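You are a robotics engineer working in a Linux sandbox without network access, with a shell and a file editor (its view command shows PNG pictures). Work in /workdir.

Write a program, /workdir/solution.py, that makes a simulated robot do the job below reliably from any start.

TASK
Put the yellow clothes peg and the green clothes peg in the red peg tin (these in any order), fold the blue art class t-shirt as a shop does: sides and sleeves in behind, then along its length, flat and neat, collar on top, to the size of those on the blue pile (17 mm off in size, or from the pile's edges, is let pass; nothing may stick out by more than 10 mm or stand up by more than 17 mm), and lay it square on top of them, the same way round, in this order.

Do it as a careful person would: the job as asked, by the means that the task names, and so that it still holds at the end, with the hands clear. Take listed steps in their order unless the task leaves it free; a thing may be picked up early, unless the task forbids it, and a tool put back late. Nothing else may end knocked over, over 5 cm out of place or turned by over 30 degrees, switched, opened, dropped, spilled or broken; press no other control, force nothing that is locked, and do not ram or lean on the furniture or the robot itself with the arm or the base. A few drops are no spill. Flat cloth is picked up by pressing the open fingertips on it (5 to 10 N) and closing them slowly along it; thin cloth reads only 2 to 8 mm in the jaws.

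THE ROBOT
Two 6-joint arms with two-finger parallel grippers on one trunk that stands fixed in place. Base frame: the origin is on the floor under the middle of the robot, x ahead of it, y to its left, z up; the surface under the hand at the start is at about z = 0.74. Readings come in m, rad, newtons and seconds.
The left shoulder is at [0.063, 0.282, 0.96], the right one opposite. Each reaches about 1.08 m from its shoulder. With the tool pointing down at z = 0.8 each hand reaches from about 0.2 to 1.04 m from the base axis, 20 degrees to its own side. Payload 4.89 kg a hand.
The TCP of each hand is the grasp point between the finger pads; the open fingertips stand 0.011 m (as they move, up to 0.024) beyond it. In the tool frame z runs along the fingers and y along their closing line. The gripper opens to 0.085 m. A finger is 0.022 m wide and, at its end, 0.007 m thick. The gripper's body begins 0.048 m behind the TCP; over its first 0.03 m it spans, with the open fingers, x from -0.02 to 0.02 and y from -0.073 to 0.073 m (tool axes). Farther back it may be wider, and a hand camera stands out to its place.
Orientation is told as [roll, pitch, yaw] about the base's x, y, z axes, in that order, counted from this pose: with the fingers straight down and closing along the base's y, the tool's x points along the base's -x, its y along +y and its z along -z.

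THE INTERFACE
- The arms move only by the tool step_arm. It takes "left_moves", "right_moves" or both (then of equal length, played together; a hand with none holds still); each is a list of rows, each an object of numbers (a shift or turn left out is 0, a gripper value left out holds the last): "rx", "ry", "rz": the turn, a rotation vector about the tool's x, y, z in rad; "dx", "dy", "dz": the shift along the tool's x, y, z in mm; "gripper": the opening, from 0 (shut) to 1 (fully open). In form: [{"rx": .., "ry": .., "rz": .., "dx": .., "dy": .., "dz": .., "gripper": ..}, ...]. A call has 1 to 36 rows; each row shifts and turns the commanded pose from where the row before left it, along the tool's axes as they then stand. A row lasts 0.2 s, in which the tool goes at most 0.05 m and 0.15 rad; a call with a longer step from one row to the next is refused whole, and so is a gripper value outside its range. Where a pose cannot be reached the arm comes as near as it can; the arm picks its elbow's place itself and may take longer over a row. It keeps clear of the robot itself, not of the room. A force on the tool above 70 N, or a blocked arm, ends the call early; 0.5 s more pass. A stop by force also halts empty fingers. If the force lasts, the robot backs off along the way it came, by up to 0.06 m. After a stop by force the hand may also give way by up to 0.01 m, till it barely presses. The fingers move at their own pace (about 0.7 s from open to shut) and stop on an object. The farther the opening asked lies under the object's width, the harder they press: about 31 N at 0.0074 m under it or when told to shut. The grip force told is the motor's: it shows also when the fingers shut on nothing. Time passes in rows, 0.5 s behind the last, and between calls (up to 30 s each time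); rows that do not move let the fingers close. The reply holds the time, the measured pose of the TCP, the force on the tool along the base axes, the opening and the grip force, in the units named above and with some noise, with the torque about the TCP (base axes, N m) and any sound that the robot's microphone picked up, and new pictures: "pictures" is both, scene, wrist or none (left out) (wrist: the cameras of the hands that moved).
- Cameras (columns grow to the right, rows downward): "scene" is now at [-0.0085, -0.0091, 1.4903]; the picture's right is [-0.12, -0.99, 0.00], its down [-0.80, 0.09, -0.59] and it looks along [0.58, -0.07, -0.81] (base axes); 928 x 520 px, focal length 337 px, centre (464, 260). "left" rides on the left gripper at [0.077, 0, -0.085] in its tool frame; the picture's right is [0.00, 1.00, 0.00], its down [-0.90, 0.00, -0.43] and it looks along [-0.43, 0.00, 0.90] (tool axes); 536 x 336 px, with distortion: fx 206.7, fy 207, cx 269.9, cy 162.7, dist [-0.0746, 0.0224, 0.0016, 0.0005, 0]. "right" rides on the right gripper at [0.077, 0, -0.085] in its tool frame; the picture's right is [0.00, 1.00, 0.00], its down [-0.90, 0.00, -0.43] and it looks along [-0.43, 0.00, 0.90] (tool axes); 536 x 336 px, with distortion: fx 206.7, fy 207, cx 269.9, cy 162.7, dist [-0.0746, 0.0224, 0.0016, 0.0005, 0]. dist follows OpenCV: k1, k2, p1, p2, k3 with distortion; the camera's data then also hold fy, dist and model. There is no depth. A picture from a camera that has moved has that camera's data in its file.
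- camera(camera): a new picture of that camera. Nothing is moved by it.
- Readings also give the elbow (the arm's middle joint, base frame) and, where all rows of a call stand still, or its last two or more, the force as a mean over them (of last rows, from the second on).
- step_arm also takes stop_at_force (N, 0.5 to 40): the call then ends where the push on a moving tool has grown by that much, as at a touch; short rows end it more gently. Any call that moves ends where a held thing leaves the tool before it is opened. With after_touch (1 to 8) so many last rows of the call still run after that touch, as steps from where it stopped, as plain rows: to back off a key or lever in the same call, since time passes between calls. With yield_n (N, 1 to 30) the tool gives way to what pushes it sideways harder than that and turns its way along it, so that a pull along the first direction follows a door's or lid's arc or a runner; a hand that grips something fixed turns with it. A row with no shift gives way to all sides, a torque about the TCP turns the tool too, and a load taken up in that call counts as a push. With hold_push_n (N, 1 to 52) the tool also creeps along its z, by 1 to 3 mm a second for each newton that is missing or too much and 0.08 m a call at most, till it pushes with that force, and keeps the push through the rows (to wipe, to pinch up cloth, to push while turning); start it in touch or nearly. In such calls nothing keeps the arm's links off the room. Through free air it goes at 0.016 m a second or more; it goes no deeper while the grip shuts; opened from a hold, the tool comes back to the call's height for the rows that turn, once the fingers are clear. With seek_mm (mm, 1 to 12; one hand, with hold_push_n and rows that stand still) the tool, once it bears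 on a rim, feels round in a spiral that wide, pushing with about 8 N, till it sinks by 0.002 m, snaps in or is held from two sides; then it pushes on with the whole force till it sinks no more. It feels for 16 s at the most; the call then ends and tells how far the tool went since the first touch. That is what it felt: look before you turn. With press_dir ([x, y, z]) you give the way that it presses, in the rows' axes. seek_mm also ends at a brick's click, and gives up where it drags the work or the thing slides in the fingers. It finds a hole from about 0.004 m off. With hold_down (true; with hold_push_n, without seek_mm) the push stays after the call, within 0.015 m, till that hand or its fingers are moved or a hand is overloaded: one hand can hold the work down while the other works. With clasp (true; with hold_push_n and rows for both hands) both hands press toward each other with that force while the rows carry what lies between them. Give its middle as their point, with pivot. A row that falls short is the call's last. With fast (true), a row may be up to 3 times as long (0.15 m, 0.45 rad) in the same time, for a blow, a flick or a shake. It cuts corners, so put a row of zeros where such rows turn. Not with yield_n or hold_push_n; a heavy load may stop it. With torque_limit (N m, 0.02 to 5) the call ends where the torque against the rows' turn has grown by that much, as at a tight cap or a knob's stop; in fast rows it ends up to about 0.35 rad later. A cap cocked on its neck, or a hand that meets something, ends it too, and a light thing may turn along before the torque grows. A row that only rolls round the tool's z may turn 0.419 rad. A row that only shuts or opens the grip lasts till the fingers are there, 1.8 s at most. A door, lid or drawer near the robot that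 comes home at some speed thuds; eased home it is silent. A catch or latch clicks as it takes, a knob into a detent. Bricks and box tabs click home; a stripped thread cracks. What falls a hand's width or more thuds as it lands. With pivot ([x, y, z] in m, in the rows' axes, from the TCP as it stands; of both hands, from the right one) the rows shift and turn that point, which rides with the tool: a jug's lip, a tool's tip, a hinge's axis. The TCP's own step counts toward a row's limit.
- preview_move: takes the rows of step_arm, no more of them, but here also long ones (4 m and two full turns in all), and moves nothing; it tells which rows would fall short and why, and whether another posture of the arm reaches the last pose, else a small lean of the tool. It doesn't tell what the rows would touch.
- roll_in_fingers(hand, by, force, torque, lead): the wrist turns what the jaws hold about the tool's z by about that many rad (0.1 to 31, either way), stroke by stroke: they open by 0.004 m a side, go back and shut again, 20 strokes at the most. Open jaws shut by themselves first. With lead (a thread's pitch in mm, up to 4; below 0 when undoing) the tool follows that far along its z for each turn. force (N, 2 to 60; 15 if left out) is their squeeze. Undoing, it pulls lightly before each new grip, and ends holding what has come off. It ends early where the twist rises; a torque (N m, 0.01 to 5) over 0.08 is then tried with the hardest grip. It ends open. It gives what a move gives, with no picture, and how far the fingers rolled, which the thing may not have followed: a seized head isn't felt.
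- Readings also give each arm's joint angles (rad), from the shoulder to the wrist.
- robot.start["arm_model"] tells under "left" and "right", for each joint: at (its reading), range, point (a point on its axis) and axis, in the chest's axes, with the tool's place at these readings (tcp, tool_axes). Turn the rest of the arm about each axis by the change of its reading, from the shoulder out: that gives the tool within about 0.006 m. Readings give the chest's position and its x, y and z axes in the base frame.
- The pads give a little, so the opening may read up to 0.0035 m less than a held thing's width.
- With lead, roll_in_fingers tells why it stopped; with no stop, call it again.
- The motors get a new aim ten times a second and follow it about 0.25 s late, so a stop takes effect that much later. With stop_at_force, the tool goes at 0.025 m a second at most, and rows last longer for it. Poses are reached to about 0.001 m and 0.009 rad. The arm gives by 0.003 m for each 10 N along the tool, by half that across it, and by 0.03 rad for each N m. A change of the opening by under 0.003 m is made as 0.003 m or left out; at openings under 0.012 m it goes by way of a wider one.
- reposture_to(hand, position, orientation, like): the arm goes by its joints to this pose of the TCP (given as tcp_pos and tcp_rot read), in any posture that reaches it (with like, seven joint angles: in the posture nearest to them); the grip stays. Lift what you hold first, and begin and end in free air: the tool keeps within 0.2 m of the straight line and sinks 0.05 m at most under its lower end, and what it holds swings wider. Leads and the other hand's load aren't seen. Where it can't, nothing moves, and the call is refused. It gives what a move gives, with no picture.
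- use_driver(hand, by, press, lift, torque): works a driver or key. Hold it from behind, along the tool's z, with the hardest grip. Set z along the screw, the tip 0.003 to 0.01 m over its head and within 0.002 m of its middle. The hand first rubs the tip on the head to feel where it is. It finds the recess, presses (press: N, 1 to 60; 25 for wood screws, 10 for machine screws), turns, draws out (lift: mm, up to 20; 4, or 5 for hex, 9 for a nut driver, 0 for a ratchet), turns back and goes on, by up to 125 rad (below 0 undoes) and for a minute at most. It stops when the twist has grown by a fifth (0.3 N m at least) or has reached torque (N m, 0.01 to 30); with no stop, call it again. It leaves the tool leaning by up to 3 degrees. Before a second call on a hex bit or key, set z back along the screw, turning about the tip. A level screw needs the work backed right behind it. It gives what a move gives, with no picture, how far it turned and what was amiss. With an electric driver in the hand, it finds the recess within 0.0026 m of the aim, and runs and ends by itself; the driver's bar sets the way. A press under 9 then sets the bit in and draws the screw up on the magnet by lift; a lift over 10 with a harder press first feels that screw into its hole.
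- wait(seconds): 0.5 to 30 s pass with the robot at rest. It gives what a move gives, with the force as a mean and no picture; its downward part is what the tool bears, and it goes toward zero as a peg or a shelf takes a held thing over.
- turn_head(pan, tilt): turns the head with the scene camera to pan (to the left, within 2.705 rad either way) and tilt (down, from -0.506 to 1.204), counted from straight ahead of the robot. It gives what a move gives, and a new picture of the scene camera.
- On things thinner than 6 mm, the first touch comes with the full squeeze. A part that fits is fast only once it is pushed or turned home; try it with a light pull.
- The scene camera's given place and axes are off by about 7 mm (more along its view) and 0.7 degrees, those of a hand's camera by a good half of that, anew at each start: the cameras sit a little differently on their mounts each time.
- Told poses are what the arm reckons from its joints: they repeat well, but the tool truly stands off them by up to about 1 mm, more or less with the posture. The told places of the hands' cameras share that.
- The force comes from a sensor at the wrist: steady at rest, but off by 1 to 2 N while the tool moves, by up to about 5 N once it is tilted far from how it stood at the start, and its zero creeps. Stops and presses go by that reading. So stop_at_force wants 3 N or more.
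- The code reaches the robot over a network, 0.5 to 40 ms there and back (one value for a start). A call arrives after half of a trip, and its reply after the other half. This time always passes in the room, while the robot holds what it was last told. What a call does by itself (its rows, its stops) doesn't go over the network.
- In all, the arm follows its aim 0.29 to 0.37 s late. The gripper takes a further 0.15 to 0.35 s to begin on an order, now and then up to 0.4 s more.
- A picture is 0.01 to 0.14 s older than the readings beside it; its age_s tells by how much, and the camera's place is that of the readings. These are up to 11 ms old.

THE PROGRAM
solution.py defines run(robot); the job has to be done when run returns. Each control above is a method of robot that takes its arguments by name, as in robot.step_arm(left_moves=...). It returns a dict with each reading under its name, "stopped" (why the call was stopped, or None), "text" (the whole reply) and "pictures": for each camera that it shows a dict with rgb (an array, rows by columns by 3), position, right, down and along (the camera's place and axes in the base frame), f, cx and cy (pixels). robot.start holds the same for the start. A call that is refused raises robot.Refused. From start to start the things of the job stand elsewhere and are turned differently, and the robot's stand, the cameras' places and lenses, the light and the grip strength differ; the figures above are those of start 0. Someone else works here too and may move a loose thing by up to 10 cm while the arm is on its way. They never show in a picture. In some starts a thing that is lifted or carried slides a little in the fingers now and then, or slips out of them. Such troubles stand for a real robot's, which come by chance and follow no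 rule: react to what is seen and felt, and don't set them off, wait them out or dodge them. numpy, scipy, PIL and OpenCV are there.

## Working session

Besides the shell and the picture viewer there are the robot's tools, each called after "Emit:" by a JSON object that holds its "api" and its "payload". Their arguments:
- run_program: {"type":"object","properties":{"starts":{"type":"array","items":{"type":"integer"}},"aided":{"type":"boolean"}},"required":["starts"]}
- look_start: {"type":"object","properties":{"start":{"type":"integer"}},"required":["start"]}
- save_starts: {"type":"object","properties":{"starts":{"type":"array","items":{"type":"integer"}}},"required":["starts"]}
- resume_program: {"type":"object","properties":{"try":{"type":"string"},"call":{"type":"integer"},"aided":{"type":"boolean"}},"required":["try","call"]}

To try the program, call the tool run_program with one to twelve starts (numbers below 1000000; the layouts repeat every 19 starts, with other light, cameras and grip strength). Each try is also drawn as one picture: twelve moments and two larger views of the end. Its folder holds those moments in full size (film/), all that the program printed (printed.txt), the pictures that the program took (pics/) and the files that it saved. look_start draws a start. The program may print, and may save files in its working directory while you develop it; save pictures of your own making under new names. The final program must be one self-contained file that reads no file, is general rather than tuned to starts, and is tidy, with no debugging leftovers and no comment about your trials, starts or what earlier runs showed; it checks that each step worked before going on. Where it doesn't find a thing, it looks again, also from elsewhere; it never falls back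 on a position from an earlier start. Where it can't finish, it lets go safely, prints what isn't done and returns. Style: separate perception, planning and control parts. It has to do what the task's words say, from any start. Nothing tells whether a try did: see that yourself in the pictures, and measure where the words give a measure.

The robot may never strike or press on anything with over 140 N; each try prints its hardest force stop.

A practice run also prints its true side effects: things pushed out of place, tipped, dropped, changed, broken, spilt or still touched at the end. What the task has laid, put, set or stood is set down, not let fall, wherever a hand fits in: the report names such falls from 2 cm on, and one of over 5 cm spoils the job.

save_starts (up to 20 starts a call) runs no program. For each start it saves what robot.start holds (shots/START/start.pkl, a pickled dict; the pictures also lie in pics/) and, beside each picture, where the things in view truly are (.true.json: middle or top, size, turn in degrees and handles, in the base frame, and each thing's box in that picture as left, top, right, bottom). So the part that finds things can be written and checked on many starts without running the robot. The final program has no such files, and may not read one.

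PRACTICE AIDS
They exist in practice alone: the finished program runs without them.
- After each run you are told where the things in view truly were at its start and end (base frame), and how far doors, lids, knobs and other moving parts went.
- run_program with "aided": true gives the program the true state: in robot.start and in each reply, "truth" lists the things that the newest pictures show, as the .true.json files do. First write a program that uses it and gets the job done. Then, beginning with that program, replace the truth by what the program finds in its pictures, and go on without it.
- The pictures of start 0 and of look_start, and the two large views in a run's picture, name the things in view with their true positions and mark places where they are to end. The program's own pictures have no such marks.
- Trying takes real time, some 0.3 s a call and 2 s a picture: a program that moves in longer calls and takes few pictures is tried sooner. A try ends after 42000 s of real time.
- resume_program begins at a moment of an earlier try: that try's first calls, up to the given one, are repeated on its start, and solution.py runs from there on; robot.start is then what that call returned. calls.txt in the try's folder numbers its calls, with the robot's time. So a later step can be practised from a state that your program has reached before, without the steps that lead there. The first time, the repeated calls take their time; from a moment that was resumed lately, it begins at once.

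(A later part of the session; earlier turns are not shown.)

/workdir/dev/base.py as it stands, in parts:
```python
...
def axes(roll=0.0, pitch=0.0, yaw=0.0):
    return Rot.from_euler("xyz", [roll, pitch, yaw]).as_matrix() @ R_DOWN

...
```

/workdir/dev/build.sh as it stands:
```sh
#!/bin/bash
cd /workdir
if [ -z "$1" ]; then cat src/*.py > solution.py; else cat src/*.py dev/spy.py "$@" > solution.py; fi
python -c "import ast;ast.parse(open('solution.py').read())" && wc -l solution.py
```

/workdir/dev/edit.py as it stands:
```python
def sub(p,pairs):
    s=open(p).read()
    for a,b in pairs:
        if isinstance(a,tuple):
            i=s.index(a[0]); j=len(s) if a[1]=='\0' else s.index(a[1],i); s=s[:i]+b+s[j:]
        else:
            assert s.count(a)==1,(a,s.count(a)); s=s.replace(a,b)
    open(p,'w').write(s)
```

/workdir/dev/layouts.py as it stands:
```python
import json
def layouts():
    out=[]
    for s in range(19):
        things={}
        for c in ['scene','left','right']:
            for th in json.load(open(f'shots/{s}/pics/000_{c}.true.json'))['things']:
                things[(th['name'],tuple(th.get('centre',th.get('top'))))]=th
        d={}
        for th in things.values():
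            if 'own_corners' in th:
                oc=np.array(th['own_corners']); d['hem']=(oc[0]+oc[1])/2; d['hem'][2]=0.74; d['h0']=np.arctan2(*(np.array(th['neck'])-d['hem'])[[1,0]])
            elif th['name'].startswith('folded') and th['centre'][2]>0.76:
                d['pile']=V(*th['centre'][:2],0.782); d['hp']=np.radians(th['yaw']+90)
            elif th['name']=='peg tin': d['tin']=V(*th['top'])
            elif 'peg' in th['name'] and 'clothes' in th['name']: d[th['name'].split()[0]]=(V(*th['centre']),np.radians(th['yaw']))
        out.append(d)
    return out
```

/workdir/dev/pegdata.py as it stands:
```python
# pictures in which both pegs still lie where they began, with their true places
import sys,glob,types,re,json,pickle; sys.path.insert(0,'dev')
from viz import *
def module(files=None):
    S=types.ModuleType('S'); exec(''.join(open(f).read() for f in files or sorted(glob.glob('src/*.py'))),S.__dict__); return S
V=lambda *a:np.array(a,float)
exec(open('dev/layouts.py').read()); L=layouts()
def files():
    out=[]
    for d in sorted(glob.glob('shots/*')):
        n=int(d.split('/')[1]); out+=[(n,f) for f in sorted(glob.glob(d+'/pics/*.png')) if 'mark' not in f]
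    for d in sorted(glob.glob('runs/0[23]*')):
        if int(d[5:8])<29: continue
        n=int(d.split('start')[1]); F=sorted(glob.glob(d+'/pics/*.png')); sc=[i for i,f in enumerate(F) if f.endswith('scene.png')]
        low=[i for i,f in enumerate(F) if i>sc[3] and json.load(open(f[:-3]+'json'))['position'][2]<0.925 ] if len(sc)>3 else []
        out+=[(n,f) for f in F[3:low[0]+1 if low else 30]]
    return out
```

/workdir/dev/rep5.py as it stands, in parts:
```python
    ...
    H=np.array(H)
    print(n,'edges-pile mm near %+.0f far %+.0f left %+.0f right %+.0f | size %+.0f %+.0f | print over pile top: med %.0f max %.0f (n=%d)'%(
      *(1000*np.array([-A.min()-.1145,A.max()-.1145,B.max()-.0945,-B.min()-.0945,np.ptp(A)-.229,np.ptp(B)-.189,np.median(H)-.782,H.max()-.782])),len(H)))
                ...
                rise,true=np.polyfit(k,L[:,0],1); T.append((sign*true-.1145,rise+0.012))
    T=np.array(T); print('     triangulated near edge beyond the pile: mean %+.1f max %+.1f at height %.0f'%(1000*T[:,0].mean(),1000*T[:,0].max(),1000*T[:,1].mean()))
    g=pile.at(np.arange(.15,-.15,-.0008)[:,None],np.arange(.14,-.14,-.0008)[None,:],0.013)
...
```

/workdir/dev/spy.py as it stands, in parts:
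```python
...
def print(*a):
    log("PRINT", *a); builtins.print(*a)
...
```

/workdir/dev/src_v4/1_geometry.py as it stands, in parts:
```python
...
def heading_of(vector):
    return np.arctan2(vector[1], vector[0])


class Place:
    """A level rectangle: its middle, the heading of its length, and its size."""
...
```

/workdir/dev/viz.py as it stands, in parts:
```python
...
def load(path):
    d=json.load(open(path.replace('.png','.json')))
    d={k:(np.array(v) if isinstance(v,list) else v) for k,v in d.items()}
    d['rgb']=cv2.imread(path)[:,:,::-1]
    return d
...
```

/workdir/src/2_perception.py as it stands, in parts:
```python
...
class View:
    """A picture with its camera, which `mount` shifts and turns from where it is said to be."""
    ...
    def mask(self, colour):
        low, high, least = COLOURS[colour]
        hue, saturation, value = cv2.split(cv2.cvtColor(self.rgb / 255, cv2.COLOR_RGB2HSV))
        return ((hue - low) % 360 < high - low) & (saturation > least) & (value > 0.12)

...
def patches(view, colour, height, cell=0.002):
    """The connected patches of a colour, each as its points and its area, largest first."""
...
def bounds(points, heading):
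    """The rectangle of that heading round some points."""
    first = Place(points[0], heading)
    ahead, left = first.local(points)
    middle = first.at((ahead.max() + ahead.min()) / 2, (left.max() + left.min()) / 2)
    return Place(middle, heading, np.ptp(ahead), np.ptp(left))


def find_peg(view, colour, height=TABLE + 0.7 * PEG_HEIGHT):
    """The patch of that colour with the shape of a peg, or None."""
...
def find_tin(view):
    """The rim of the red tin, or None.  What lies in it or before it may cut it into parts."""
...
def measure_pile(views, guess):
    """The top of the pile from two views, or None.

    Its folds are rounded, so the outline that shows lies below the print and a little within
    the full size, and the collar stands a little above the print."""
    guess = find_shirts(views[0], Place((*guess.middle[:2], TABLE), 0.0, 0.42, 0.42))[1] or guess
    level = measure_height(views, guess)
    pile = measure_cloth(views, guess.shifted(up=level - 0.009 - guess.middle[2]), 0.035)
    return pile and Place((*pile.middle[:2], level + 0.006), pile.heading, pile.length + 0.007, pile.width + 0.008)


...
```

```bash
cat /tmp/bash_jobs.1000/18b934adae4c/stdout /tmp/bash_jobs.1000/18b934adae4c/stderr | cut -c1-400
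```

```text
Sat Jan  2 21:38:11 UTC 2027
rough body 60 missing old [] new []
   old mean [-2.2  0.9  0.3 -8.  -2.  -4. ] sd [16.5  9.   0.5  0.   0.   0. ] 
   new mean [-1.9  0.8  0.3 -8.  -2.  -4. ] sd [16.3  9.2  0.5  0.   0.   0. ]  maxdiff [5.5 5.  0.  0.  0.  0. ]
rough pile 60 missing old [] new []
   old mean [ -4.    3.   -1.6   1.    1.  -17. ] sd [11.4  9.6  1.8  0.   0.   0. ] 
   new mean [ -4.3   2.8  -1.5   1.    1.  -17. ] sd [11.2  9.8  1.9  0.   0.   0. ]  maxdiff [4.8 4.8 3.  0.  0.  0. ]
rough tin 60 missing old [] new []
   old mean [ -6.8 -15.3  -0.1   7.1  30.4   0. ] sd [10.8 16.6  0.6  3.6  4.2  0. ] 
   new mean [ -6.7 -15.4  -0.1   7.4  30.6   0. ] sd [10.7 16.7  0.6  3.3  4.4  0. ]  maxdiff [1.  3.  4.3 4.  6.  0. ]
mount left 60 missing old [] new []
   old mean [ 0.3  0.4 -0.  -0.9  1.5 -1. ] sd [2.4 2.4 5.2 3.  3.9 3.8] 
   new mean [ 0.3  0.4 -0.  -0.9  1.5 -1. ] sd [2.4 2.4 5.2 3.1 3.9 3.8]  maxdiff [0.1 0.1 0.2 0.3 0.3 0.5]
mount right 60 missing old [] new []
   old mean [ 0.3  0.6  0.3 -1.1  0.7 -0.4] sd [2.6 2.7 4.6 3.3 3.  3.7] 
   new mean [ 0.3  0.6  0.3 -1.1  0.7 -0.4] sd [2.6 2.7 4.7 3.3 3.  3.7]  maxdiff [0.3 0.1 0.3 0.3 0.9 0.3]
shirt 60 missing old [] new []
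   old mean [-0.5  0.1  0.  -2.  -3.   1.6] sd [0.7 1.  0.2 1.6 1.3 1.2] 
   new mean [-0.3  0.1  0.  -1.  -2.1  2.3] sd [0.7 0.9 0.2 1.4 0.8 0.9]  maxdiff [0.9 0.5 0.2 4.  3.8 2.3]
pile 60 missing old [] new []
   old mean [-0.3  1.   0.2 -0.1 -0.2 -1. ] sd [0.8 0.9 0.4 1.  0.8 1.1] 
   new mean [-0.3  1.   0.3  0.7  0.4 -0.9] sd [0.8 0.9 0.3 0.7 0.6 1.1]  maxdiff [0.5 0.3 0.6 2.3 2.9 1. ]
edge 60 missing old [] new []
   old mean [-369.7] sd [1.4] 
   new mean [-369.7] sd [1.4]  maxdiff [2.]
tin 60 missing old [] new []
   old mean [-0.3 -0.5 -0.  -1.4 -0.8  0. ] sd [0.9 1.1 0.2 1.2 1.9 0. ] 
   new mean [-0.4 -0.4  0.  -0.9 -0.4  0. ] sd [0.9 1.  0.  1.  1.8 0. ]  maxdiff [1.  1.  1.3 4.  4.  0. ]
tin last 60 missing old [] new []
   old mean [-0.2 -1.1  0.1 -1.6 -1.3  0. ] sd [0.8 2.6 0.3 1.2 1.2 0. ] 
   new mean [-0.2 -1.1  0.1 -1.2 -0.9  0. ] sd [0.8 2.6 0.5 1.  1.  0. ]  maxdiff [1.  1.  2.5 4.  4.  0. ]
strip 57 missing old [] new []
   old mean [ -0.1  -1.3   0.6  -9.2 -13.9   0. ] sd [3.3 4.5 0.5 2.5 3.1 0. ] 
   new mean [  0.3  -1.2   0.6  -7.7 -12.9   0. ] sd [3.1 4.5 0.5 1.7 2.8 0. ]  maxdiff [2.1 0.7 0.4 7.1 3.2 0. ]
outline 57 missing old [] new []
   old mean [ 5.4  0.4 -0.9  0.7 95.3] sd [3.  3.2 4.2 3.6 0.8] 
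   new mean [ 5.9  1.2 -0.3  1.3 95.8] sd [2.9 3.2 4.2 3.5 0.4]  maxdiff [1.9 2.4 2.4 2.4 3. ]
Counter({('', 'y', 'yg'): 51, ('', 'g', 'yg'): 7, ('', '', '', '', '', '', '', '', '', ''): 1, ('',): 1}) Counter({(True, False, False): 116})
Counter({('', 'y', 'yg'): 51, ('', 'g', 'yg'): 7, ('', '', '', '', '', '', '', '', '', ''): 1, ('',): 1}) Counter({(True, False, False): 116})
held Counter({(False, False): 124, (True, True): 102, (True, False): 6}) [ 6.8  5.5  5.1 17.7  9.8  0.4]

real	14m48.329s
user	16m16.721s
sys	0m7.106s
```

```bash
cd /workdir && export OMP_NUM_THREADS=1 && cat > dev/heldview.py <<'E'
import sys; sys.path.insert(0,'dev')
from pegdata import *
O=module(sorted(glob.glob('dev/src_v4/*.py'))); S=module(); ims=[]; T=[]
for d in sorted(glob.glob('runs/0[2-9]*')):
    if int(d[5:8])<29 or int(d[5:8])==31: continue
    n=int(d.split('start')[1]); l=L[n%19]; tin=S.Place((*l['tin'][:2],0.775),-np.pi/2,.12,.07)
    for f in sorted(glob.glob(d+'/pics/*right.png'))[1:]:
        j=json.load(open(f[:-3]+'json'))
        if np.linalg.norm(np.array(j['position'])-tin.middle)>0.2: continue
        p=load(f); v,o=S.View(p),O.View(p)
        z=v.axes@np.array([0,-0.43,0.9]); x=v.axes@np.array([0,-0.9,-0.43]); tcp=v.position-0.077*x+0.085*z
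        h=tcp[2]+0.019*z[2]-0.01+S.PEG_HEIGHT if 0 else (tcp+0.024*z)[2]-0.005+S.PEG_HEIGHT
        r={c:(O.find_peg(o,c,h),S.find_peg(v,c,h)) for c in S.PEGS}
        c=max(S.PEGS,key=lambda c:v.mask(c).sum()); a,b=r[c]
        loc=lambda q:q and (round(1e3*float((q.middle-tcp)@tin.ahead)),round(1e3*q.length),round(1e3*q.width))
        T.append((loc(a),loc(b)))
        if (a is None or b is None or abs(loc(a)[0]-loc(b)[0])>2):
            print(f[5:],c,loc(a),loc(b))
            im=np.clip(v.rgb[:,130:410,::-1],0,255).astype(np.uint8); m=np.dstack([o.mask(c),v.mask(c),v.mask(c)])[:,130:410].astype(np.uint8)*255; ims.append(np.hstack([im,m]))
for k in (0,1):
    X=np.array([t[k] for t in T if t[k]]); print(len(X),len(T),np.percentile(abs(X),[0,10,50,90,100],axis=0).T)
ims=ims[:6]
while len(ims)%2: ims.append(np.zeros_like(ims[0]))
if ims: cv2.imwrite('view/a.png',np.vstack([np.hstack(ims[i:i+2]) for i in range(0,len(ims),2)]))
E
python dev/heldview.py
```

```text
029_start1038/pics/071_right.png yellow (-4, 80, 21) (1, 92, 22)
030_start1058/pics/132_right.png green (8, 84, 22) (2, 96, 25)
033_start1114/pics/073_right.png yellow (-5, 80, 18) (-2, 82, 23)
116 116 [[  0.   1.   4.   9.  13.]
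 [ 72.  76.  82.  88. 102.]
 [ 16.  18.  20.  23.  27.]]
116 116 [[  0.   1.   3.   8.  13.]
 [ 74.  76.  82.  90. 104.]
 [ 18.  20.  22.  25.  28.]]
```

```bash
cd /workdir && export OMP_NUM_THREADS=1 && python - <<'E'
import sys; sys.path.insert(0,'dev')
from edit import sub
sub('src/2_perception.py',[('pile.length + 0.007, pile.width + 0.008)','pile.length + 0.006, pile.width + 0.0075)')])
E
dev/build.sh && cp solution.py dev/solution_v5.py && awk 'length>120' solution.py | wc -l && python dev/dry.py 0 9 | cut -c1-200
```

```text
1226 solution.py
0
0 t=281 calls 96 pics 39 cpu 5 {'strip': ([0.59, 0.05], 50), 'end': 'Done: the pegs are in the tin and the t-shirt lies folded on the pile.'} []
9 t=318 calls 116 pics 43 cpu 4 {'relay': [[0.64, 0.37], [0.68, 0.35]], 'strip': ([0.77, 0.14], 35), 'end': 'Done: the pegs are in the tin and the t-shirt lies folded on the pile.'} []
```

Emit:
{"api": "run_program", "payload": {"starts": [1159,2022,2028,2087,2019,2088,2089,2082,2060,2044,2085,2057]}}

```text
start 1159: the program ran to its end; ended at 290 s after 146 calls; force stops 0; side effects: none; picture: runs/040_start1159/film.png
truly, at the start (base frame, m): yellow clothes peg middle [0.54, 0.363, 0.748], turned -123.0 degrees; peg tin top [0.71, -0.445, 0.744], turned -90.0 degrees; green clothes peg middle [0.496, 0.155, 0.748], turned 21.0 degrees; blue art class t-shirt middle [0.606, -0.039, 0.742], its own corners (two of the hem, then the upper outer ends) [[0.358, 0.102, 0.742], [0.393, -0.229, 0.742], [0.747, -0.278, 0.743], [0.694, 0.224, 0.743]], the middle of its top edge [0.808, -0.018, 0.742], 100% lying open; red peg tin middle [0.71, -0.445, 0.757], turned -90.0 degrees; folded blue t-shirt middle [0.494, -0.389, 0.771], turned -82.0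 degrees; folded blue t-shirt middle [0.506, -0.379, 0.75], turned -85.0 degrees
truly, at the end (base frame, m): yellow clothes peg middle [0.718, -0.451, 0.752], turned 91.0 degrees; peg tin top [0.709, -0.446, 0.744], turned -90.0 degrees; green clothes peg middle [0.697, -0.449, 0.752], turned -86.0 degrees; blue art class t-shirt middle [0.481, -0.391, 0.795], its own corners (two of the hem, then the upper outer ends) [[0.565, -0.351, 0.791], [0.554, -0.377, 0.792], [0.527, -0.334, 0.793], [0.534, -0.417, 0.8]], the middle of its top edge [0.598, -0.384, 0.783], 29% lying open; folded blue t-shirt middle [0.494, -0.389, 0.771], turned -82.0 degrees; folded blue t-shirt middle [0.506, -0.379, 0.75], turned -85.0 degrees; red peg tin middle [0.709, -0.446, 0.757], turned -90.0 degrees
Done: the pegs are in the tin and the t-shirt lies folded on the pile.

start 2022: the program ran to its end; ended at 364 s after 181 calls; force stops 0; side effects: none; picture: runs/040_start2022/film.png
truly, at the start (base frame, m): yellow clothes peg middle [0.65, 0.241, 0.748], turned -93.0 degrees; peg tin top [0.91, -0.395, 0.744], turned -90.0 degrees; green clothes peg middle [0.788, 0.31, 0.748], turned 137.0 degrees; blue art class t-shirt middle [0.806, 0.011, 0.742], its own corners (two of the hem, then the upper outer ends) [[0.558, 0.152, 0.742], [0.593, -0.179, 0.742], [0.947, -0.228, 0.743], [0.894, 0.274, 0.743]], the middle of its top edge [1.008, 0.032, 0.742], 100% lying open; folded blue t-shirt middle [0.691, -0.342, 0.771], turned -75.0 degrees; folded blue t-shirt middle [0.701, -0.329, 0.75], turned -78.0 degrees
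truly, at the end (base frame, m): yellow clothes peg middle [0.895, -0.397, 0.752], turned 90.0 degrees; peg tin top [0.904, -0.395, 0.744], turned -89.0 degrees; green clothes peg middle [0.925, -0.394, 0.753], turned 89.0 degrees; blue art class t-shirt middle [0.68, -0.346, 0.794], its own corners (two of the hem, then the upper outer ends) [[0.764, -0.269, 0.785], [0.772, -0.336, 0.788], [0.729, -0.289, 0.791], [0.74, -0.376, 0.803]], the middle of its top edge [0.792, -0.326, 0.783], 28% lying open; folded blue t-shirt middle [0.691, -0.342, 0.771], turned -75.0 degrees; folded blue t-shirt middle [0.701, -0.329, 0.75], turned -78.0 degrees
Done: the pegs are in the tin and the t-shirt lies folded on the pile.

start 2028: the program ran to its end; ended at 291 s after 146 calls; force stops 0; side effects: none; picture: runs/040_start2028/film.png
truly, at the start (base frame, m): yellow clothes peg middle [0.464, 0.34, 0.748], turned -134.0 degrees; peg tin top [0.76, -0.395, 0.744], turned -90.0 degrees; green clothes peg middle [0.573, 0.289, 0.748], turned -35.0 degrees; blue art class t-shirt middle [0.713, 0.001, 0.742], its own corners (two of the hem, then the upper outer ends) [[0.465, 0.142, 0.742], [0.501, -0.189, 0.742], [0.854, -0.238, 0.743], [0.8, 0.264, 0.743]], the middle of its top edge [0.915, 0.022, 0.742], 100% lying open; folded blue t-shirt middle [0.54, -0.374, 0.771], turned -87.0 degrees; folded blue t-shirt middle [0.552, -0.368, 0.75], turned -89.0 degrees; red peg tin middle [0.76, -0.395, 0.757], turned -90.0 degrees
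truly, at the end (base frame, m): yellow clothes peg middle [0.754, -0.399, 0.752], turned 91.0 degrees; peg tin top [0.764, -0.395, 0.744], turned -89.0 degrees; green clothes peg middle [0.772, -0.398, 0.752], turned -89.0 degrees; blue art class t-shirt middle [0.533, -0.373, 0.795], its own corners (two of the hem, then the upper outer ends) [[0.613, -0.336, 0.791], [0.621, -0.379, 0.79], [0.597, -0.341, 0.8], [0.571, -0.402, 0.802]], the middle of its top edge [0.646, -0.367, 0.783], 28% lying open; folded blue t-shirt middle [0.54, -0.374, 0.771], turned -87.0 degrees; folded blue t-shirt middle [0.552, -0.368, 0.75], turned -89.0 degrees; red peg tin middle [0.764, -0.395, 0.757], turned -89.0 degrees
Done: the pegs are in the tin and the t-shirt lies folded on the pile.

start 2087: the program ran to its end; ended at 315 s after 161 calls; force stops 0; side effects: none; picture: runs/040_start2087/film.png
truly, at the start (base frame, m): yellow clothes peg middle [0.562, 0.35, 0.748], turned 58.0 degrees; peg tin top [0.86, -0.345, 0.744], turned -90.0 degrees; green clothes peg middle [0.738, 0.412, 0.748], turned 3.0 degrees; blue art class t-shirt middle [0.756, 0.061, 0.742], its own corners (two of the hem, then the upper outer ends) [[0.508, 0.202, 0.742], [0.543, -0.129, 0.742], [0.897, -0.178, 0.743], [0.844, 0.324, 0.743]], the middle of its top edge [0.958, 0.082, 0.742], 100% lying open; folded blue t-shirt middle [0.643, -0.368, 0.771], turned -74.0 degrees; folded blue t-shirt middle [0.653, -0.356, 0.75], turned -77.0 degrees; red peg tin middle [0.86, -0.345, 0.757], turned -90.0 degrees
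truly, at the end (base frame, m): yellow clothes peg middle [0.846, -0.35, 0.752], turned -90.0 degrees; peg tin top [0.858, -0.345, 0.744], turned -90.0 degrees; green clothes peg middle [0.878, -0.348, 0.753], turned -86.0 degrees; blue art class t-shirt middle [0.631, -0.371, 0.794], its own corners (two of the hem, then the upper outer ends) [[0.715, -0.308, 0.786], [0.711, -0.357, 0.791], [0.677, -0.305, 0.792], [0.691, -0.4, 0.803]], the middle of its top edge [0.74, -0.337, 0.783], 28% lying open; folded blue t-shirt middle [0.64, -0.369, 0.771], turned -74.0 degrees; folded blue t-shirt middle [0.65, -0.357, 0.75], turned -77.0 degrees
Done: the pegs are in the tin and the t-shirt lies folded on the pile.

start 2019: the program ran to its end; ended at 387 s after 196 calls; force stops 0; side effects: none; picture: runs/040_start2019/film.png
truly, at the start (base frame, m): yellow clothes peg middle [0.629, 0.566, 0.748], turned -178.0 degrees; peg tin top [0.81, -0.245, 0.744], turned -90.0 degrees; green clothes peg middle [0.861, 0.486, 0.748], turned 175.0 degrees; blue art class t-shirt middle [0.756, 0.175, 0.742], its own corners (two of the hem, then the upper outer ends) [[0.505, 0.309, 0.742], [0.549, -0.021, 0.742], [0.903, -0.06, 0.743], [0.836, 0.44, 0.743]], the middle of its top edge [0.957, 0.202, 0.742], 100% lying open; folded blue t-shirt middle [0.58, -0.187, 0.771], turned -97.0 degrees; folded blue t-shirt middle [0.59, -0.191, 0.75], turned -100.0 degrees; red peg tin middle [0.81, -0.245, 0.757], turned -90.0 degrees
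truly, at the end (base frame, m): yellow clothes peg middle [0.797, -0.241, 0.752], turned -90.0 degrees; peg tin top [0.81, -0.245, 0.744], turned -90.0 degrees; green clothes peg middle [0.82, -0.243, 0.753], turned -87.0 degrees; blue art class t-shirt middle [0.564, -0.187, 0.794], its own corners (two of the hem, then the upper outer ends) [[0.656, -0.173, 0.789], [0.644, -0.185, 0.792], [0.637, -0.162, 0.794], [0.605, -0.24, 0.799]], the middle of its top edge [0.679, -0.202, 0.783], 29% lying open; folded blue t-shirt middle [0.58, -0.187, 0.771], turned -97.0 degrees
Done: the pegs are in the tin and the t-shirt lies folded on the pile.

start 2088: the program ran to its end; ended at 356 s after 186 calls; force stops 0; side effects: none; picture: runs/040_start2088/film.png
truly, at the start (base frame, m): yellow clothes peg middle [0.678, 0.374, 0.748], turned 95.0 degrees; peg tin top [0.86, -0.345, 0.744], turned -90.0 degrees; green clothes peg middle [0.84, 0.404, 0.748], turned -154.0 degrees; blue art class t-shirt middle [0.793, 0.045, 0.742], its own corners (two of the hem, then the upper outer ends) [[0.548, 0.19, 0.742], [0.577, -0.141, 0.742], [0.929, -0.197, 0.742], [0.885, 0.306, 0.743]], the middle of its top edge [0.995, 0.063, 0.742], 100% lying open; folded blue t-shirt middle [0.658, -0.314, 0.771], turned -86.0 degrees; folded blue t-shirt middle [0.67, -0.308, 0.75], turned -89.0 degrees; red peg tin middle [0.86, -0.345, 0.757], turned -90.0 degrees
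truly, at the end (base frame, m): yellow clothes peg middle [0.85, -0.345, 0.752], turned -88.0 degrees; peg tin top [0.86, -0.345, 0.744], turned -89.0 degrees; green clothes peg middle [0.868, -0.344, 0.752], turned 92.0 degrees; blue art class t-shirt middle [0.647, -0.317, 0.793], its own corners (two of the hem, then the upper outer ends) [[0.741, -0.283, 0.791], [0.723, -0.318, 0.791], [0.711, -0.263, 0.794], [0.688, -0.369, 0.795]], the middle of its top edge [0.764, -0.313, 0.783], 27% lying open; folded blue t-shirt middle [0.658, -0.314, 0.771], turned -86.0 degrees; folded blue t-shirt middle [0.67, -0.308, 0.75], turned -89.0 degrees
Done: the pegs are in the tin and the t-shirt lies folded on the pile.

start 2089: the program ran to its end; ended at 334 s after 176 calls; force stops 0; side effects: none; picture: runs/040_start2089/film.png
truly, at the start (base frame, m): yellow clothes peg middle [0.634, 0.398, 0.748], turned 44.0 degrees; peg tin top [0.86, -0.245, 0.744], turned -90.0 degrees; green clothes peg middle [0.744, 0.507, 0.748], turned 52.0 degrees; blue art class t-shirt middle [0.756, 0.161, 0.742], its own corners (two of the hem, then the upper outer ends) [[0.508, 0.302, 0.742], [0.543, -0.029, 0.742], [0.897, -0.078, 0.743], [0.844, 0.424, 0.743]], the middle of its top edge [0.958, 0.182, 0.742], 100% lying open; folded blue t-shirt middle [0.641, -0.238, 0.771], turned -105.0 degrees; folded blue t-shirt middle [0.65, -0.237, 0.75], turned -108.0 degrees; red peg tin middle [0.86, -0.245, 0.757], turned -90.0 degrees
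truly, at the end (base frame, m): yellow clothes peg middle [0.848, -0.243, 0.752], turned 89.0 degrees; peg tin top [0.859, -0.245, 0.744], turned -91.0 degrees; green clothes peg middle [0.878, -0.239, 0.753], turned 86.0 degrees; blue art class t-shirt middle [0.631, -0.237, 0.795], its own corners (two of the hem, then the upper outer ends) [[0.719, -0.239, 0.792], [0.706, -0.263, 0.795], [0.697, -0.226, 0.798], [0.653, -0.278, 0.8]], the middle of its top edge [0.738, -0.273, 0.783], 27% lying open; folded blue t-shirt middle [0.641, -0.238, 0.771], turned -105.0 degrees; folded blue t-shirt middle [0.65, -0.237, 0.75], turned -108.0 degrees
Done: the pegs are in the tin and the t-shirt lies folded on the pile.

start 2082: the program ran to its end; ended at 285 s after 146 calls; force stops 0; side effects: none; picture: runs/040_start2082/film.png
truly, at the start (base frame, m): yellow clothes peg middle [0.499, 0.255, 0.748], turned -71.0 degrees; peg tin top [0.81, -0.345, 0.744], turned -90.0 degrees; green clothes peg middle [0.635, 0.276, 0.748], turned 42.0 degrees; blue art class t-shirt middle [0.706, 0.061, 0.742], its own corners (two of the hem, then the upper outer ends) [[0.458, 0.202, 0.742], [0.493, -0.129, 0.742], [0.847, -0.178, 0.743], [0.794, 0.324, 0.743]], the middle of its top edge [0.908, 0.082, 0.742], 100% lying open; folded blue t-shirt middle [0.583, -0.332, 0.771], turned -96.0 degrees; red peg tin middle [0.81, -0.345, 0.757], turned -90.0 degrees; folded blue t-shirt middle [0.593, -0.334, 0.75], turned -99.0 degrees
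truly, at the end (base frame, m): yellow clothes peg middle [0.801, -0.348, 0.752], turned 90.0 degrees; peg tin top [0.811, -0.346, 0.744], turned -90.0 degrees; green clothes peg middle [0.821, -0.349, 0.752], turned -88.0 degrees; blue art class t-shirt middle [0.574, -0.331, 0.794], its own corners (two of the hem, then the upper outer ends) [[0.673, -0.308, 0.787], [0.659, -0.351, 0.788], [0.637, -0.296, 0.795], [0.609, -0.387, 0.8]], the middle of its top edge [0.686, -0.343, 0.783], 27% lying open; folded blue t-shirt middle [0.583, -0.332, 0.771], turned -96.0 degrees; folded blue t-shirt middle [0.593, -0.334, 0.75], turned -99.0 degrees; red peg tin middle [0.811, -0.346, 0.757], turned -90.0 degrees
Done: the pegs are in the tin and the t-shirt lies folded on the pile.

start 2060: the program ran to its end; ended at 330 s after 161 calls; force stops 0; side effects: none; picture: runs/040_start2060/film.png
truly, at the start (base frame, m): yellow clothes peg middle [0.65, 0.241, 0.748], turned -93.0 degrees; peg tin top [0.91, -0.395, 0.744], turned -90.0 degrees; green clothes peg middle [0.788, 0.31, 0.748], turned 137.0 degrees; blue art class t-shirt middle [0.806, 0.011, 0.742], its own corners (two of the hem, then the upper outer ends) [[0.558, 0.152, 0.742], [0.593, -0.179, 0.742], [0.947, -0.228, 0.743], [0.894, 0.274, 0.743]], the middle of its top edge [1.008, 0.032, 0.742], 100% lying open; folded blue t-shirt middle [0.691, -0.342, 0.771], turned -75.0 degrees; folded blue t-shirt middle [0.701, -0.329, 0.75], turned -78.0 degrees; red peg tin middle [0.91, -0.395, 0.757], turned -90.0 degrees
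truly, at the end (base frame, m): yellow clothes peg middle [0.896, -0.399, 0.752], turned 90.0 degrees; peg tin top [0.907, -0.396, 0.744], turned -90.0 degrees; green clothes peg middle [0.928, -0.395, 0.753], turned 89.0 degrees; blue art class t-shirt middle [0.676, -0.344, 0.795], its own corners (two of the hem, then the upper outer ends) [[0.746, -0.306, 0.792], [0.766, -0.334, 0.786], [0.721, -0.284, 0.793], [0.732, -0.377, 0.805]], the middle of its top edge [0.786, -0.312, 0.783], 28% lying open; folded blue t-shirt middle [0.691, -0.342, 0.771], turned -75.0 degrees; folded blue t-shirt middle [0.701, -0.329, 0.75], turned -78.0 degrees
Done: the pegs are in the tin and the t-shirt lies folded on the pile.

start 2044: the program ran to its end; ended at 351 s after 167 calls; force stops 0; side effects: none; picture: runs/040_start2044/film.png
truly, at the start (base frame, m): yellow clothes peg middle [0.5, 0.255, 0.748], turned -71.0 degrees; peg tin top [0.81, -0.345, 0.744], turned -90.0 degrees; green clothes peg middle [0.636, 0.276, 0.748], turned 42.0 degrees; blue art class t-shirt middle [0.706, 0.061, 0.742], its own corners (two of the hem, then the upper outer ends) [[0.458, 0.202, 0.742], [0.493, -0.129, 0.742], [0.847, -0.178, 0.743], [0.794, 0.324, 0.743]], the middle of its top edge [0.908, 0.082, 0.742], 100% lying open; folded blue t-shirt middle [0.582, -0.332, 0.771], turned -96.0 degrees; folded blue t-shirt middle [0.592, -0.335, 0.75], turned -99.0 degrees; red peg tin middle [0.81, -0.345, 0.757], turned -90.0 degrees
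truly, at the end (base frame, m): yellow clothes peg middle [0.796, -0.344, 0.752], turned 87.0 degrees; peg tin top [0.809, -0.345, 0.744], turned -91.0 degrees; green clothes peg middle [0.817, -0.35, 0.753], turned -93.0 degrees; blue art class t-shirt middle [0.569, -0.336, 0.794], its own corners (two of the hem, then the upper outer ends) [[0.653, -0.318, 0.791], [0.663, -0.375, 0.787], [0.639, -0.31, 0.797], [0.609, -0.382, 0.803]], the middle of its top edge [0.681, -0.353, 0.783], 28% lying open; folded blue t-shirt middle [0.582, -0.332, 0.771], turned -96.0 degrees; folded blue t-shirt middle [0.592, -0.335, 0.75], turned -99.0 degrees; red peg tin middle [0.809, -0.345, 0.757], turned -91.0 degrees
Done: the pegs are in the tin and the t-shirt lies folded on the pile.

start 2085: the program ran to its end; ended at 280 s after 146 calls; force stops 0; side effects: none; picture: runs/040_start2085/film.png
truly, at the start (base frame, m): yellow clothes peg middle [0.464, 0.34, 0.748], turned -134.0 degrees; peg tin top [0.76, -0.395, 0.744], turned -90.0 degrees; green clothes peg middle [0.573, 0.289, 0.748], turned -35.0 degrees; blue art class t-shirt middle [0.713, 0.001, 0.742], its own corners (two of the hem, then the upper outer ends) [[0.465, 0.142, 0.742], [0.501, -0.189, 0.742], [0.854, -0.238, 0.743], [0.8, 0.264, 0.743]], the middle of its top edge [0.915, 0.022, 0.742], 100% lying open; folded blue t-shirt middle [0.54, -0.374, 0.771], turned -87.0 degrees; folded blue t-shirt middle [0.552, -0.368, 0.75], turned -89.0 degrees
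truly, at the end (base frame, m): yellow clothes peg middle [0.748, -0.396, 0.752], turned 90.0 degrees; peg tin top [0.761, -0.395, 0.744], turned -89.0 degrees; green clothes peg middle [0.771, -0.397, 0.753], turned -90.0 degrees; blue art class t-shirt middle [0.532, -0.377, 0.795], its own corners (two of the hem, then the upper outer ends) [[0.632, -0.341, 0.79], [0.616, -0.381, 0.801], [0.589, -0.335, 0.792], [0.58, -0.421, 0.805]], the middle of its top edge [0.645, -0.375, 0.783], 27% lying open; folded blue t-shirt middle [0.54, -0.374, 0.771], turned -87.0 degrees; folded blue t-shirt middle [0.552, -0.368, 0.75], turned -89.0 degrees; red peg tin middle [0.761, -0.395, 0.757], turned -89.0 degrees
Done: the pegs are in the tin and the t-shirt lies folded on the pile.

start 2057: the program ran to its end; ended at 333 s after 176 calls; force stops 0; side effects: none; picture: runs/040_start2057/film.png
truly, at the start (base frame, m): yellow clothes peg middle [0.629, 0.566, 0.748], turned -178.0 degrees; peg tin top [0.81, -0.245, 0.744], turned -90.0 degrees; green clothes peg middle [0.861, 0.486, 0.748], turned 175.0 degrees; blue art class t-shirt middle [0.756, 0.175, 0.742], its own corners (two of the hem, then the upper outer ends) [[0.505, 0.309, 0.742], [0.549, -0.021, 0.742], [0.903, -0.06, 0.743], [0.836, 0.44, 0.743]], the middle of its top edge [0.957, 0.202, 0.742], 100% lying open; folded blue t-shirt middle [0.58, -0.187, 0.771], turned -97.0 degrees; folded blue t-shirt middle [0.59, -0.191, 0.75], turned -100.0 degrees; red peg tin middle [0.81, -0.245, 0.757], turned -90.0 degrees
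truly, at the end (base frame, m): yellow clothes peg middle [0.799, -0.244, 0.752], turned -91.0 degrees; peg tin top [0.809, -0.245, 0.744], turned -91.0 degrees; green clothes peg middle [0.828, -0.246, 0.753], turned -92.0 degrees; blue art class t-shirt middle [0.567, -0.186, 0.794], its own corners (two of the hem, then the upper outer ends) [[0.669, -0.15, 0.791], [0.658, -0.21, 0.788], [0.63, -0.148, 0.796], [0.595, -0.235, 0.797]], the middle of its top edge [0.68, -0.204, 0.783], 27% lying open; folded blue t-shirt middle [0.58, -0.187, 0.771], turned -97.0 degrees
Done: the pegs are in the tin and the t-shirt lies folded on the pile.
```

```bash
cd /workdir && export OMP_NUM_THREADS=1 && python dev/rep5.py 034 "1128:0.676,-0.256,-95 1160:0.581,-0.368,-95 1161:0.611,-0.296,-80 1162:0.627,-0.307,-93 1163:0.622,-0.405,-93 1164:0.58,-0.187,-97 1165:0.579,-0.262,-83 1166:0.676,-0.256,-95 1167:0.691,-0.342,-75 1168:0.68,-0.21,-82 1169:0.586,-0.313,-83" | paste - - | sed 's/ \+/ /g; s/triangulated near edge beyond the pile/tri/; s/print over pile top/top/' ; cp view/a.png view/b.png; python dev/rep5.py 040 "1159:0.494,-0.389,-82 2022:0.691,-0.342,-75 2028:0.54,-0.374,-87 2087:0.64,-0.369,-74 2019:0.58,-0.187,-97 2088:0.658,-0.314,-86 2089:0.641,-0.238,-105 2082:0.583,-0.332,-96 2060:0.691,-0.342,-75 2044:0.582,-0.332,-96 2085:0.54,-0.374,-87 2057:0.58,-0.187,-97" | paste - - | sed 's/ \+/ /g; s/triangulated near edge beyond the pile/tri/; s/print over pile top/top/'; for d in runs/040_*; do echo -n "$(grep -c turn_head $d/calls.txt) "; done
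```

```text
1128 edges-pile mm near +4 far +3 left +1 right +2 | size +7 +3 | top: med 23 max 30 (n=37)	 tri: mean +0.8 max +3.7 at height 15
1160 edges-pile mm near +4 far +6 left +0 right -0 | size +10 +0 | top: med 24 max 29 (n=41)	 tri: mean +0.7 max +3.6 at height 13
1161 edges-pile mm near +4 far +3 left +5 right -2 | size +7 +3 | top: med 22 max 29 (n=33)	 tri: mean +1.3 max +4.0 at height 14
1162 edges-pile mm near +7 far -5 left -4 right +3 | size +3 -1 | top: med 23 max 28 (n=30)	 tri: mean +3.5 max +5.9 at height 13
1163 edges-pile mm near +4 far +2 left -3 right +4 | size +7 +1 | top: med 24 max 30 (n=40)	 tri: mean -1.0 max +2.0 at height 20
1164 edges-pile mm near +5 far +4 left +3 right +3 | size +8 +5 | top: med 22 max 27 (n=36)	 tri: mean +0.2 max +4.4 at height 15
1165 edges-pile mm near +4 far +5 left -5 right +5 | size +8 +0 | top: med 24 max 30 (n=36)	 tri: mean -1.9 max +1.9 at height 20
1166 edges-pile mm near +2 far +4 left +4 right +1 | size +6 +6 | top: med 25 max 32 (n=39)	 tri: mean -3.5 max -0.7 at height 16
1167 edges-pile mm near +8 far +0 left +4 right +6 | size +8 +10 | top: med 23 max 31 (n=37)	 tri: mean +5.3 max +7.7 at height 15
1168 edges-pile mm near +8 far +8 left +7 right +1 | size +15 +8 | top: med 22 max 26 (n=40)	 tri: mean +3.2 max +5.8 at height 17
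1169 edges-pile mm near +6 far -0 left -6 right +5 | size +6 -1 | top: med 23 max 28 (n=36)	 tri: mean +2.6 max +4.5 at height 15
1159 edges-pile mm near +9 far +1 left -2 right +2 | size +10 +0 | top: med 25 max 34 (n=33)	 tri: mean +4.8 max +7.4 at height 16
2022 edges-pile mm near +7 far -1 left +1 right +5 | size +6 +6 | top: med 24 max 31 (n=44)	 tri: mean +2.4 max +5.9 at height 16
2028 edges-pile mm near +1 far +6 left +5 right -5 | size +7 +0 | top: med 22 max 31 (n=38)	 tri: mean -2.8 max +0.1 at height 15
2087 edges-pile mm near +4 far +3 left +2 right -0 | size +7 +1 | top: med 24 max 29 (n=38)	 tri: mean +0.9 max +2.9 at height 14
2019 edges-pile mm near +12 far -2 left -1 right +5 | size +10 +4 | top: med 24 max 30 (n=44)	 tri: mean +9.2 max +12.6 at height 16
2088 edges-pile mm near +6 far +0 left -4 right +1 | size +6 -3 | top: med 20 max 26 (n=35)	 tri: mean +3.4 max +6.7 at height 9
2089 edges-pile mm near +2 far +4 left -7 right -3 | size +6 -10 | top: med 28 max 35 (n=32)	 tri: mean -2.2 max +0.0 at height 16
2082 edges-pile mm near +3 far +5 left +0 right -1 | size +7 -1 | top: med 25 max 31 (n=34)	 tri: mean -1.0 max +2.6 at height 16
2060 edges-pile mm near +13 far -3 left +7 right -1 | size +10 +6 | top: med 24 max 31 (n=41)	 tri: mean +7.7 max +13.1 at height 16
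2044 edges-pile mm near +7 far -3 left -4 right +12 | size +5 +8 | top: med 23 max 29 (n=35)	 tri: mean +4.3 max +6.5 at height 14
2085 edges-pile mm near +1 far +4 left -1 right +3 | size +6 +2 | top: med 24 max 34 (n=35)	 tri: mean -2.8 max -0.9 at height 16
2057 edges-pile mm near +8 far +1 left -1 right -1 | size +8 -3 | top: med 24 max 29 (n=35)	 tri: mean +3.4 max +7.4 at height 15
6 6 6 6 6 6 6 6 6 6 6 6 
```

View /workdir/view/a.png

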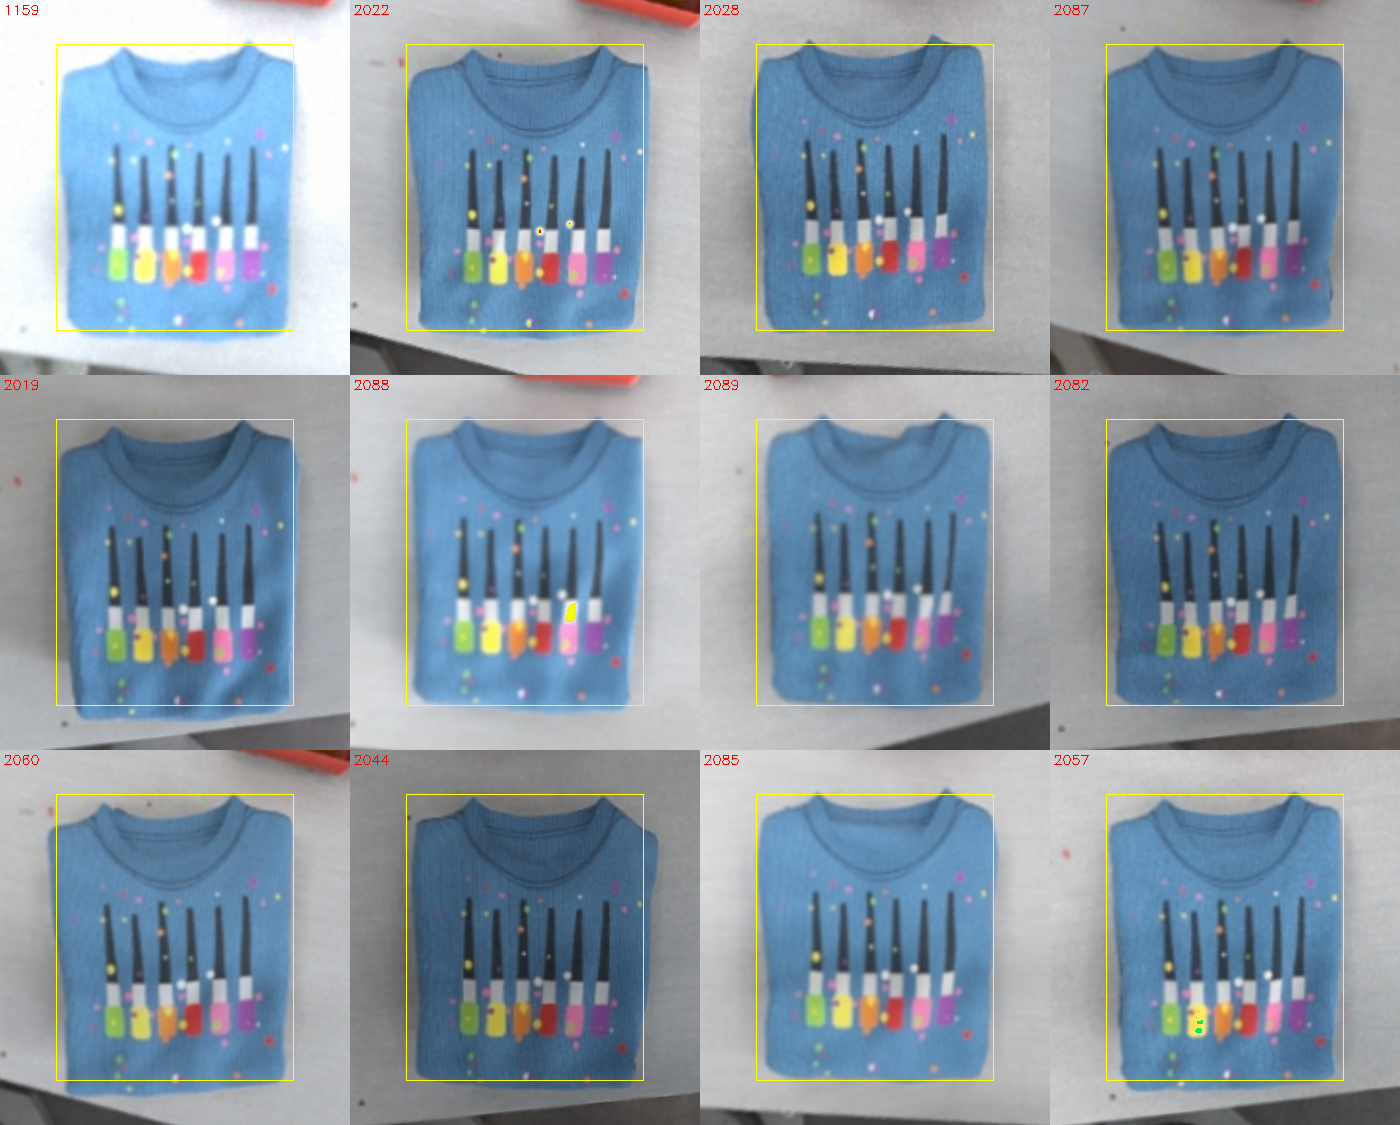

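```bash
cd /workdir && export OMP_NUM_THREADS=1 && cat > dev/falsepos.py <<'E'
import sys; sys.path.insert(0,'dev')
from pegdata import *
S=module(); k=0
for n,f in (files()+[(int(d.split('start')[1]),f) for d in glob.glob('runs/040*') for f in sorted(glob.glob(d+'/pics/*.png'))[3:22]])[int(sys.argv[1])::2]:
    v=S.View(load(f)); k+=1; l=L[n%19]
    for c in S.PEGS:
        for pts,area in S.patches(v,c,S.TABLE+0.011):
            if area>4e-4 and np.linalg.norm((pts.mean(0)-l[c][0])[:2])>0.06:
                p=S.bounds(pts,S.heading_of(np.linalg.eigh(np.cov(pts[:,:2].T))[1][:,1]))
                if 0.04<p.length<0.14 and p.width<0.075: print(f,c,p.middle[:2].round(2),round(p.length*1e3),round(p.width*1e3),round(area*1e4,1),'PASSES' if 0.052<p.length<0.116 and p.width<0.06 else '')
    t=S.find_tin(v)
    if t and np.linalg.norm((t.middle-l['tin'])[:2])>0.07: print(f,'TIN',t.middle.round(2))
print('pictures',k)
E
(python dev/falsepos.py 0 > /tmp/f0 & python dev/falsepos.py 1 > /tmp/f1; wait); cat /tmp/f0 /tmp/f1 | grep -c .; cat /tmp/f0 /tmp/f1 | grep -E 'PASSES|TIN|pictures' | head -40;  cat /tmp/f0 /tmp/f1 | grep -vE 'PASSES|TIN|pictures' | head -12
```

```text
15
shots/18/pics/000_left.png TIN [ 0.84 -0.18  0.78]
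shots/2020/pics/000_left.png TIN [ 0.79 -0.16  0.78]
shots/2057/pics/000_left.png TIN [ 0.79 -0.17  0.78]
shots/3/pics/000_left.png TIN [ 0.85 -0.22  0.78]
shots/4/pics/000_left.png TIN [ 0.85 -0.32  0.78]
pictures 993
shots/108/pics/000_left.png TIN [ 0.84 -0.18  0.78]
shots/127/pics/000_left.png TIN [ 0.85 -0.17  0.78]
shots/165/pics/000_left.png TIN [ 0.84 -0.17  0.78]
shots/2021/pics/000_left.png TIN [ 0.9  -0.27  0.78]
shots/2084/pics/000_left.png TIN [ 0.84 -0.17  0.78]
shots/2086/pics/000_left.png TIN [ 0.75 -0.36  0.78]
runs/029_start1044/pics/009_left.png TIN [ 0.87 -0.17  0.78]
runs/033_start1119/pics/060_left.png yellow [0.67 0.47] 98 23 17.3 PASSES
pictures 992
```

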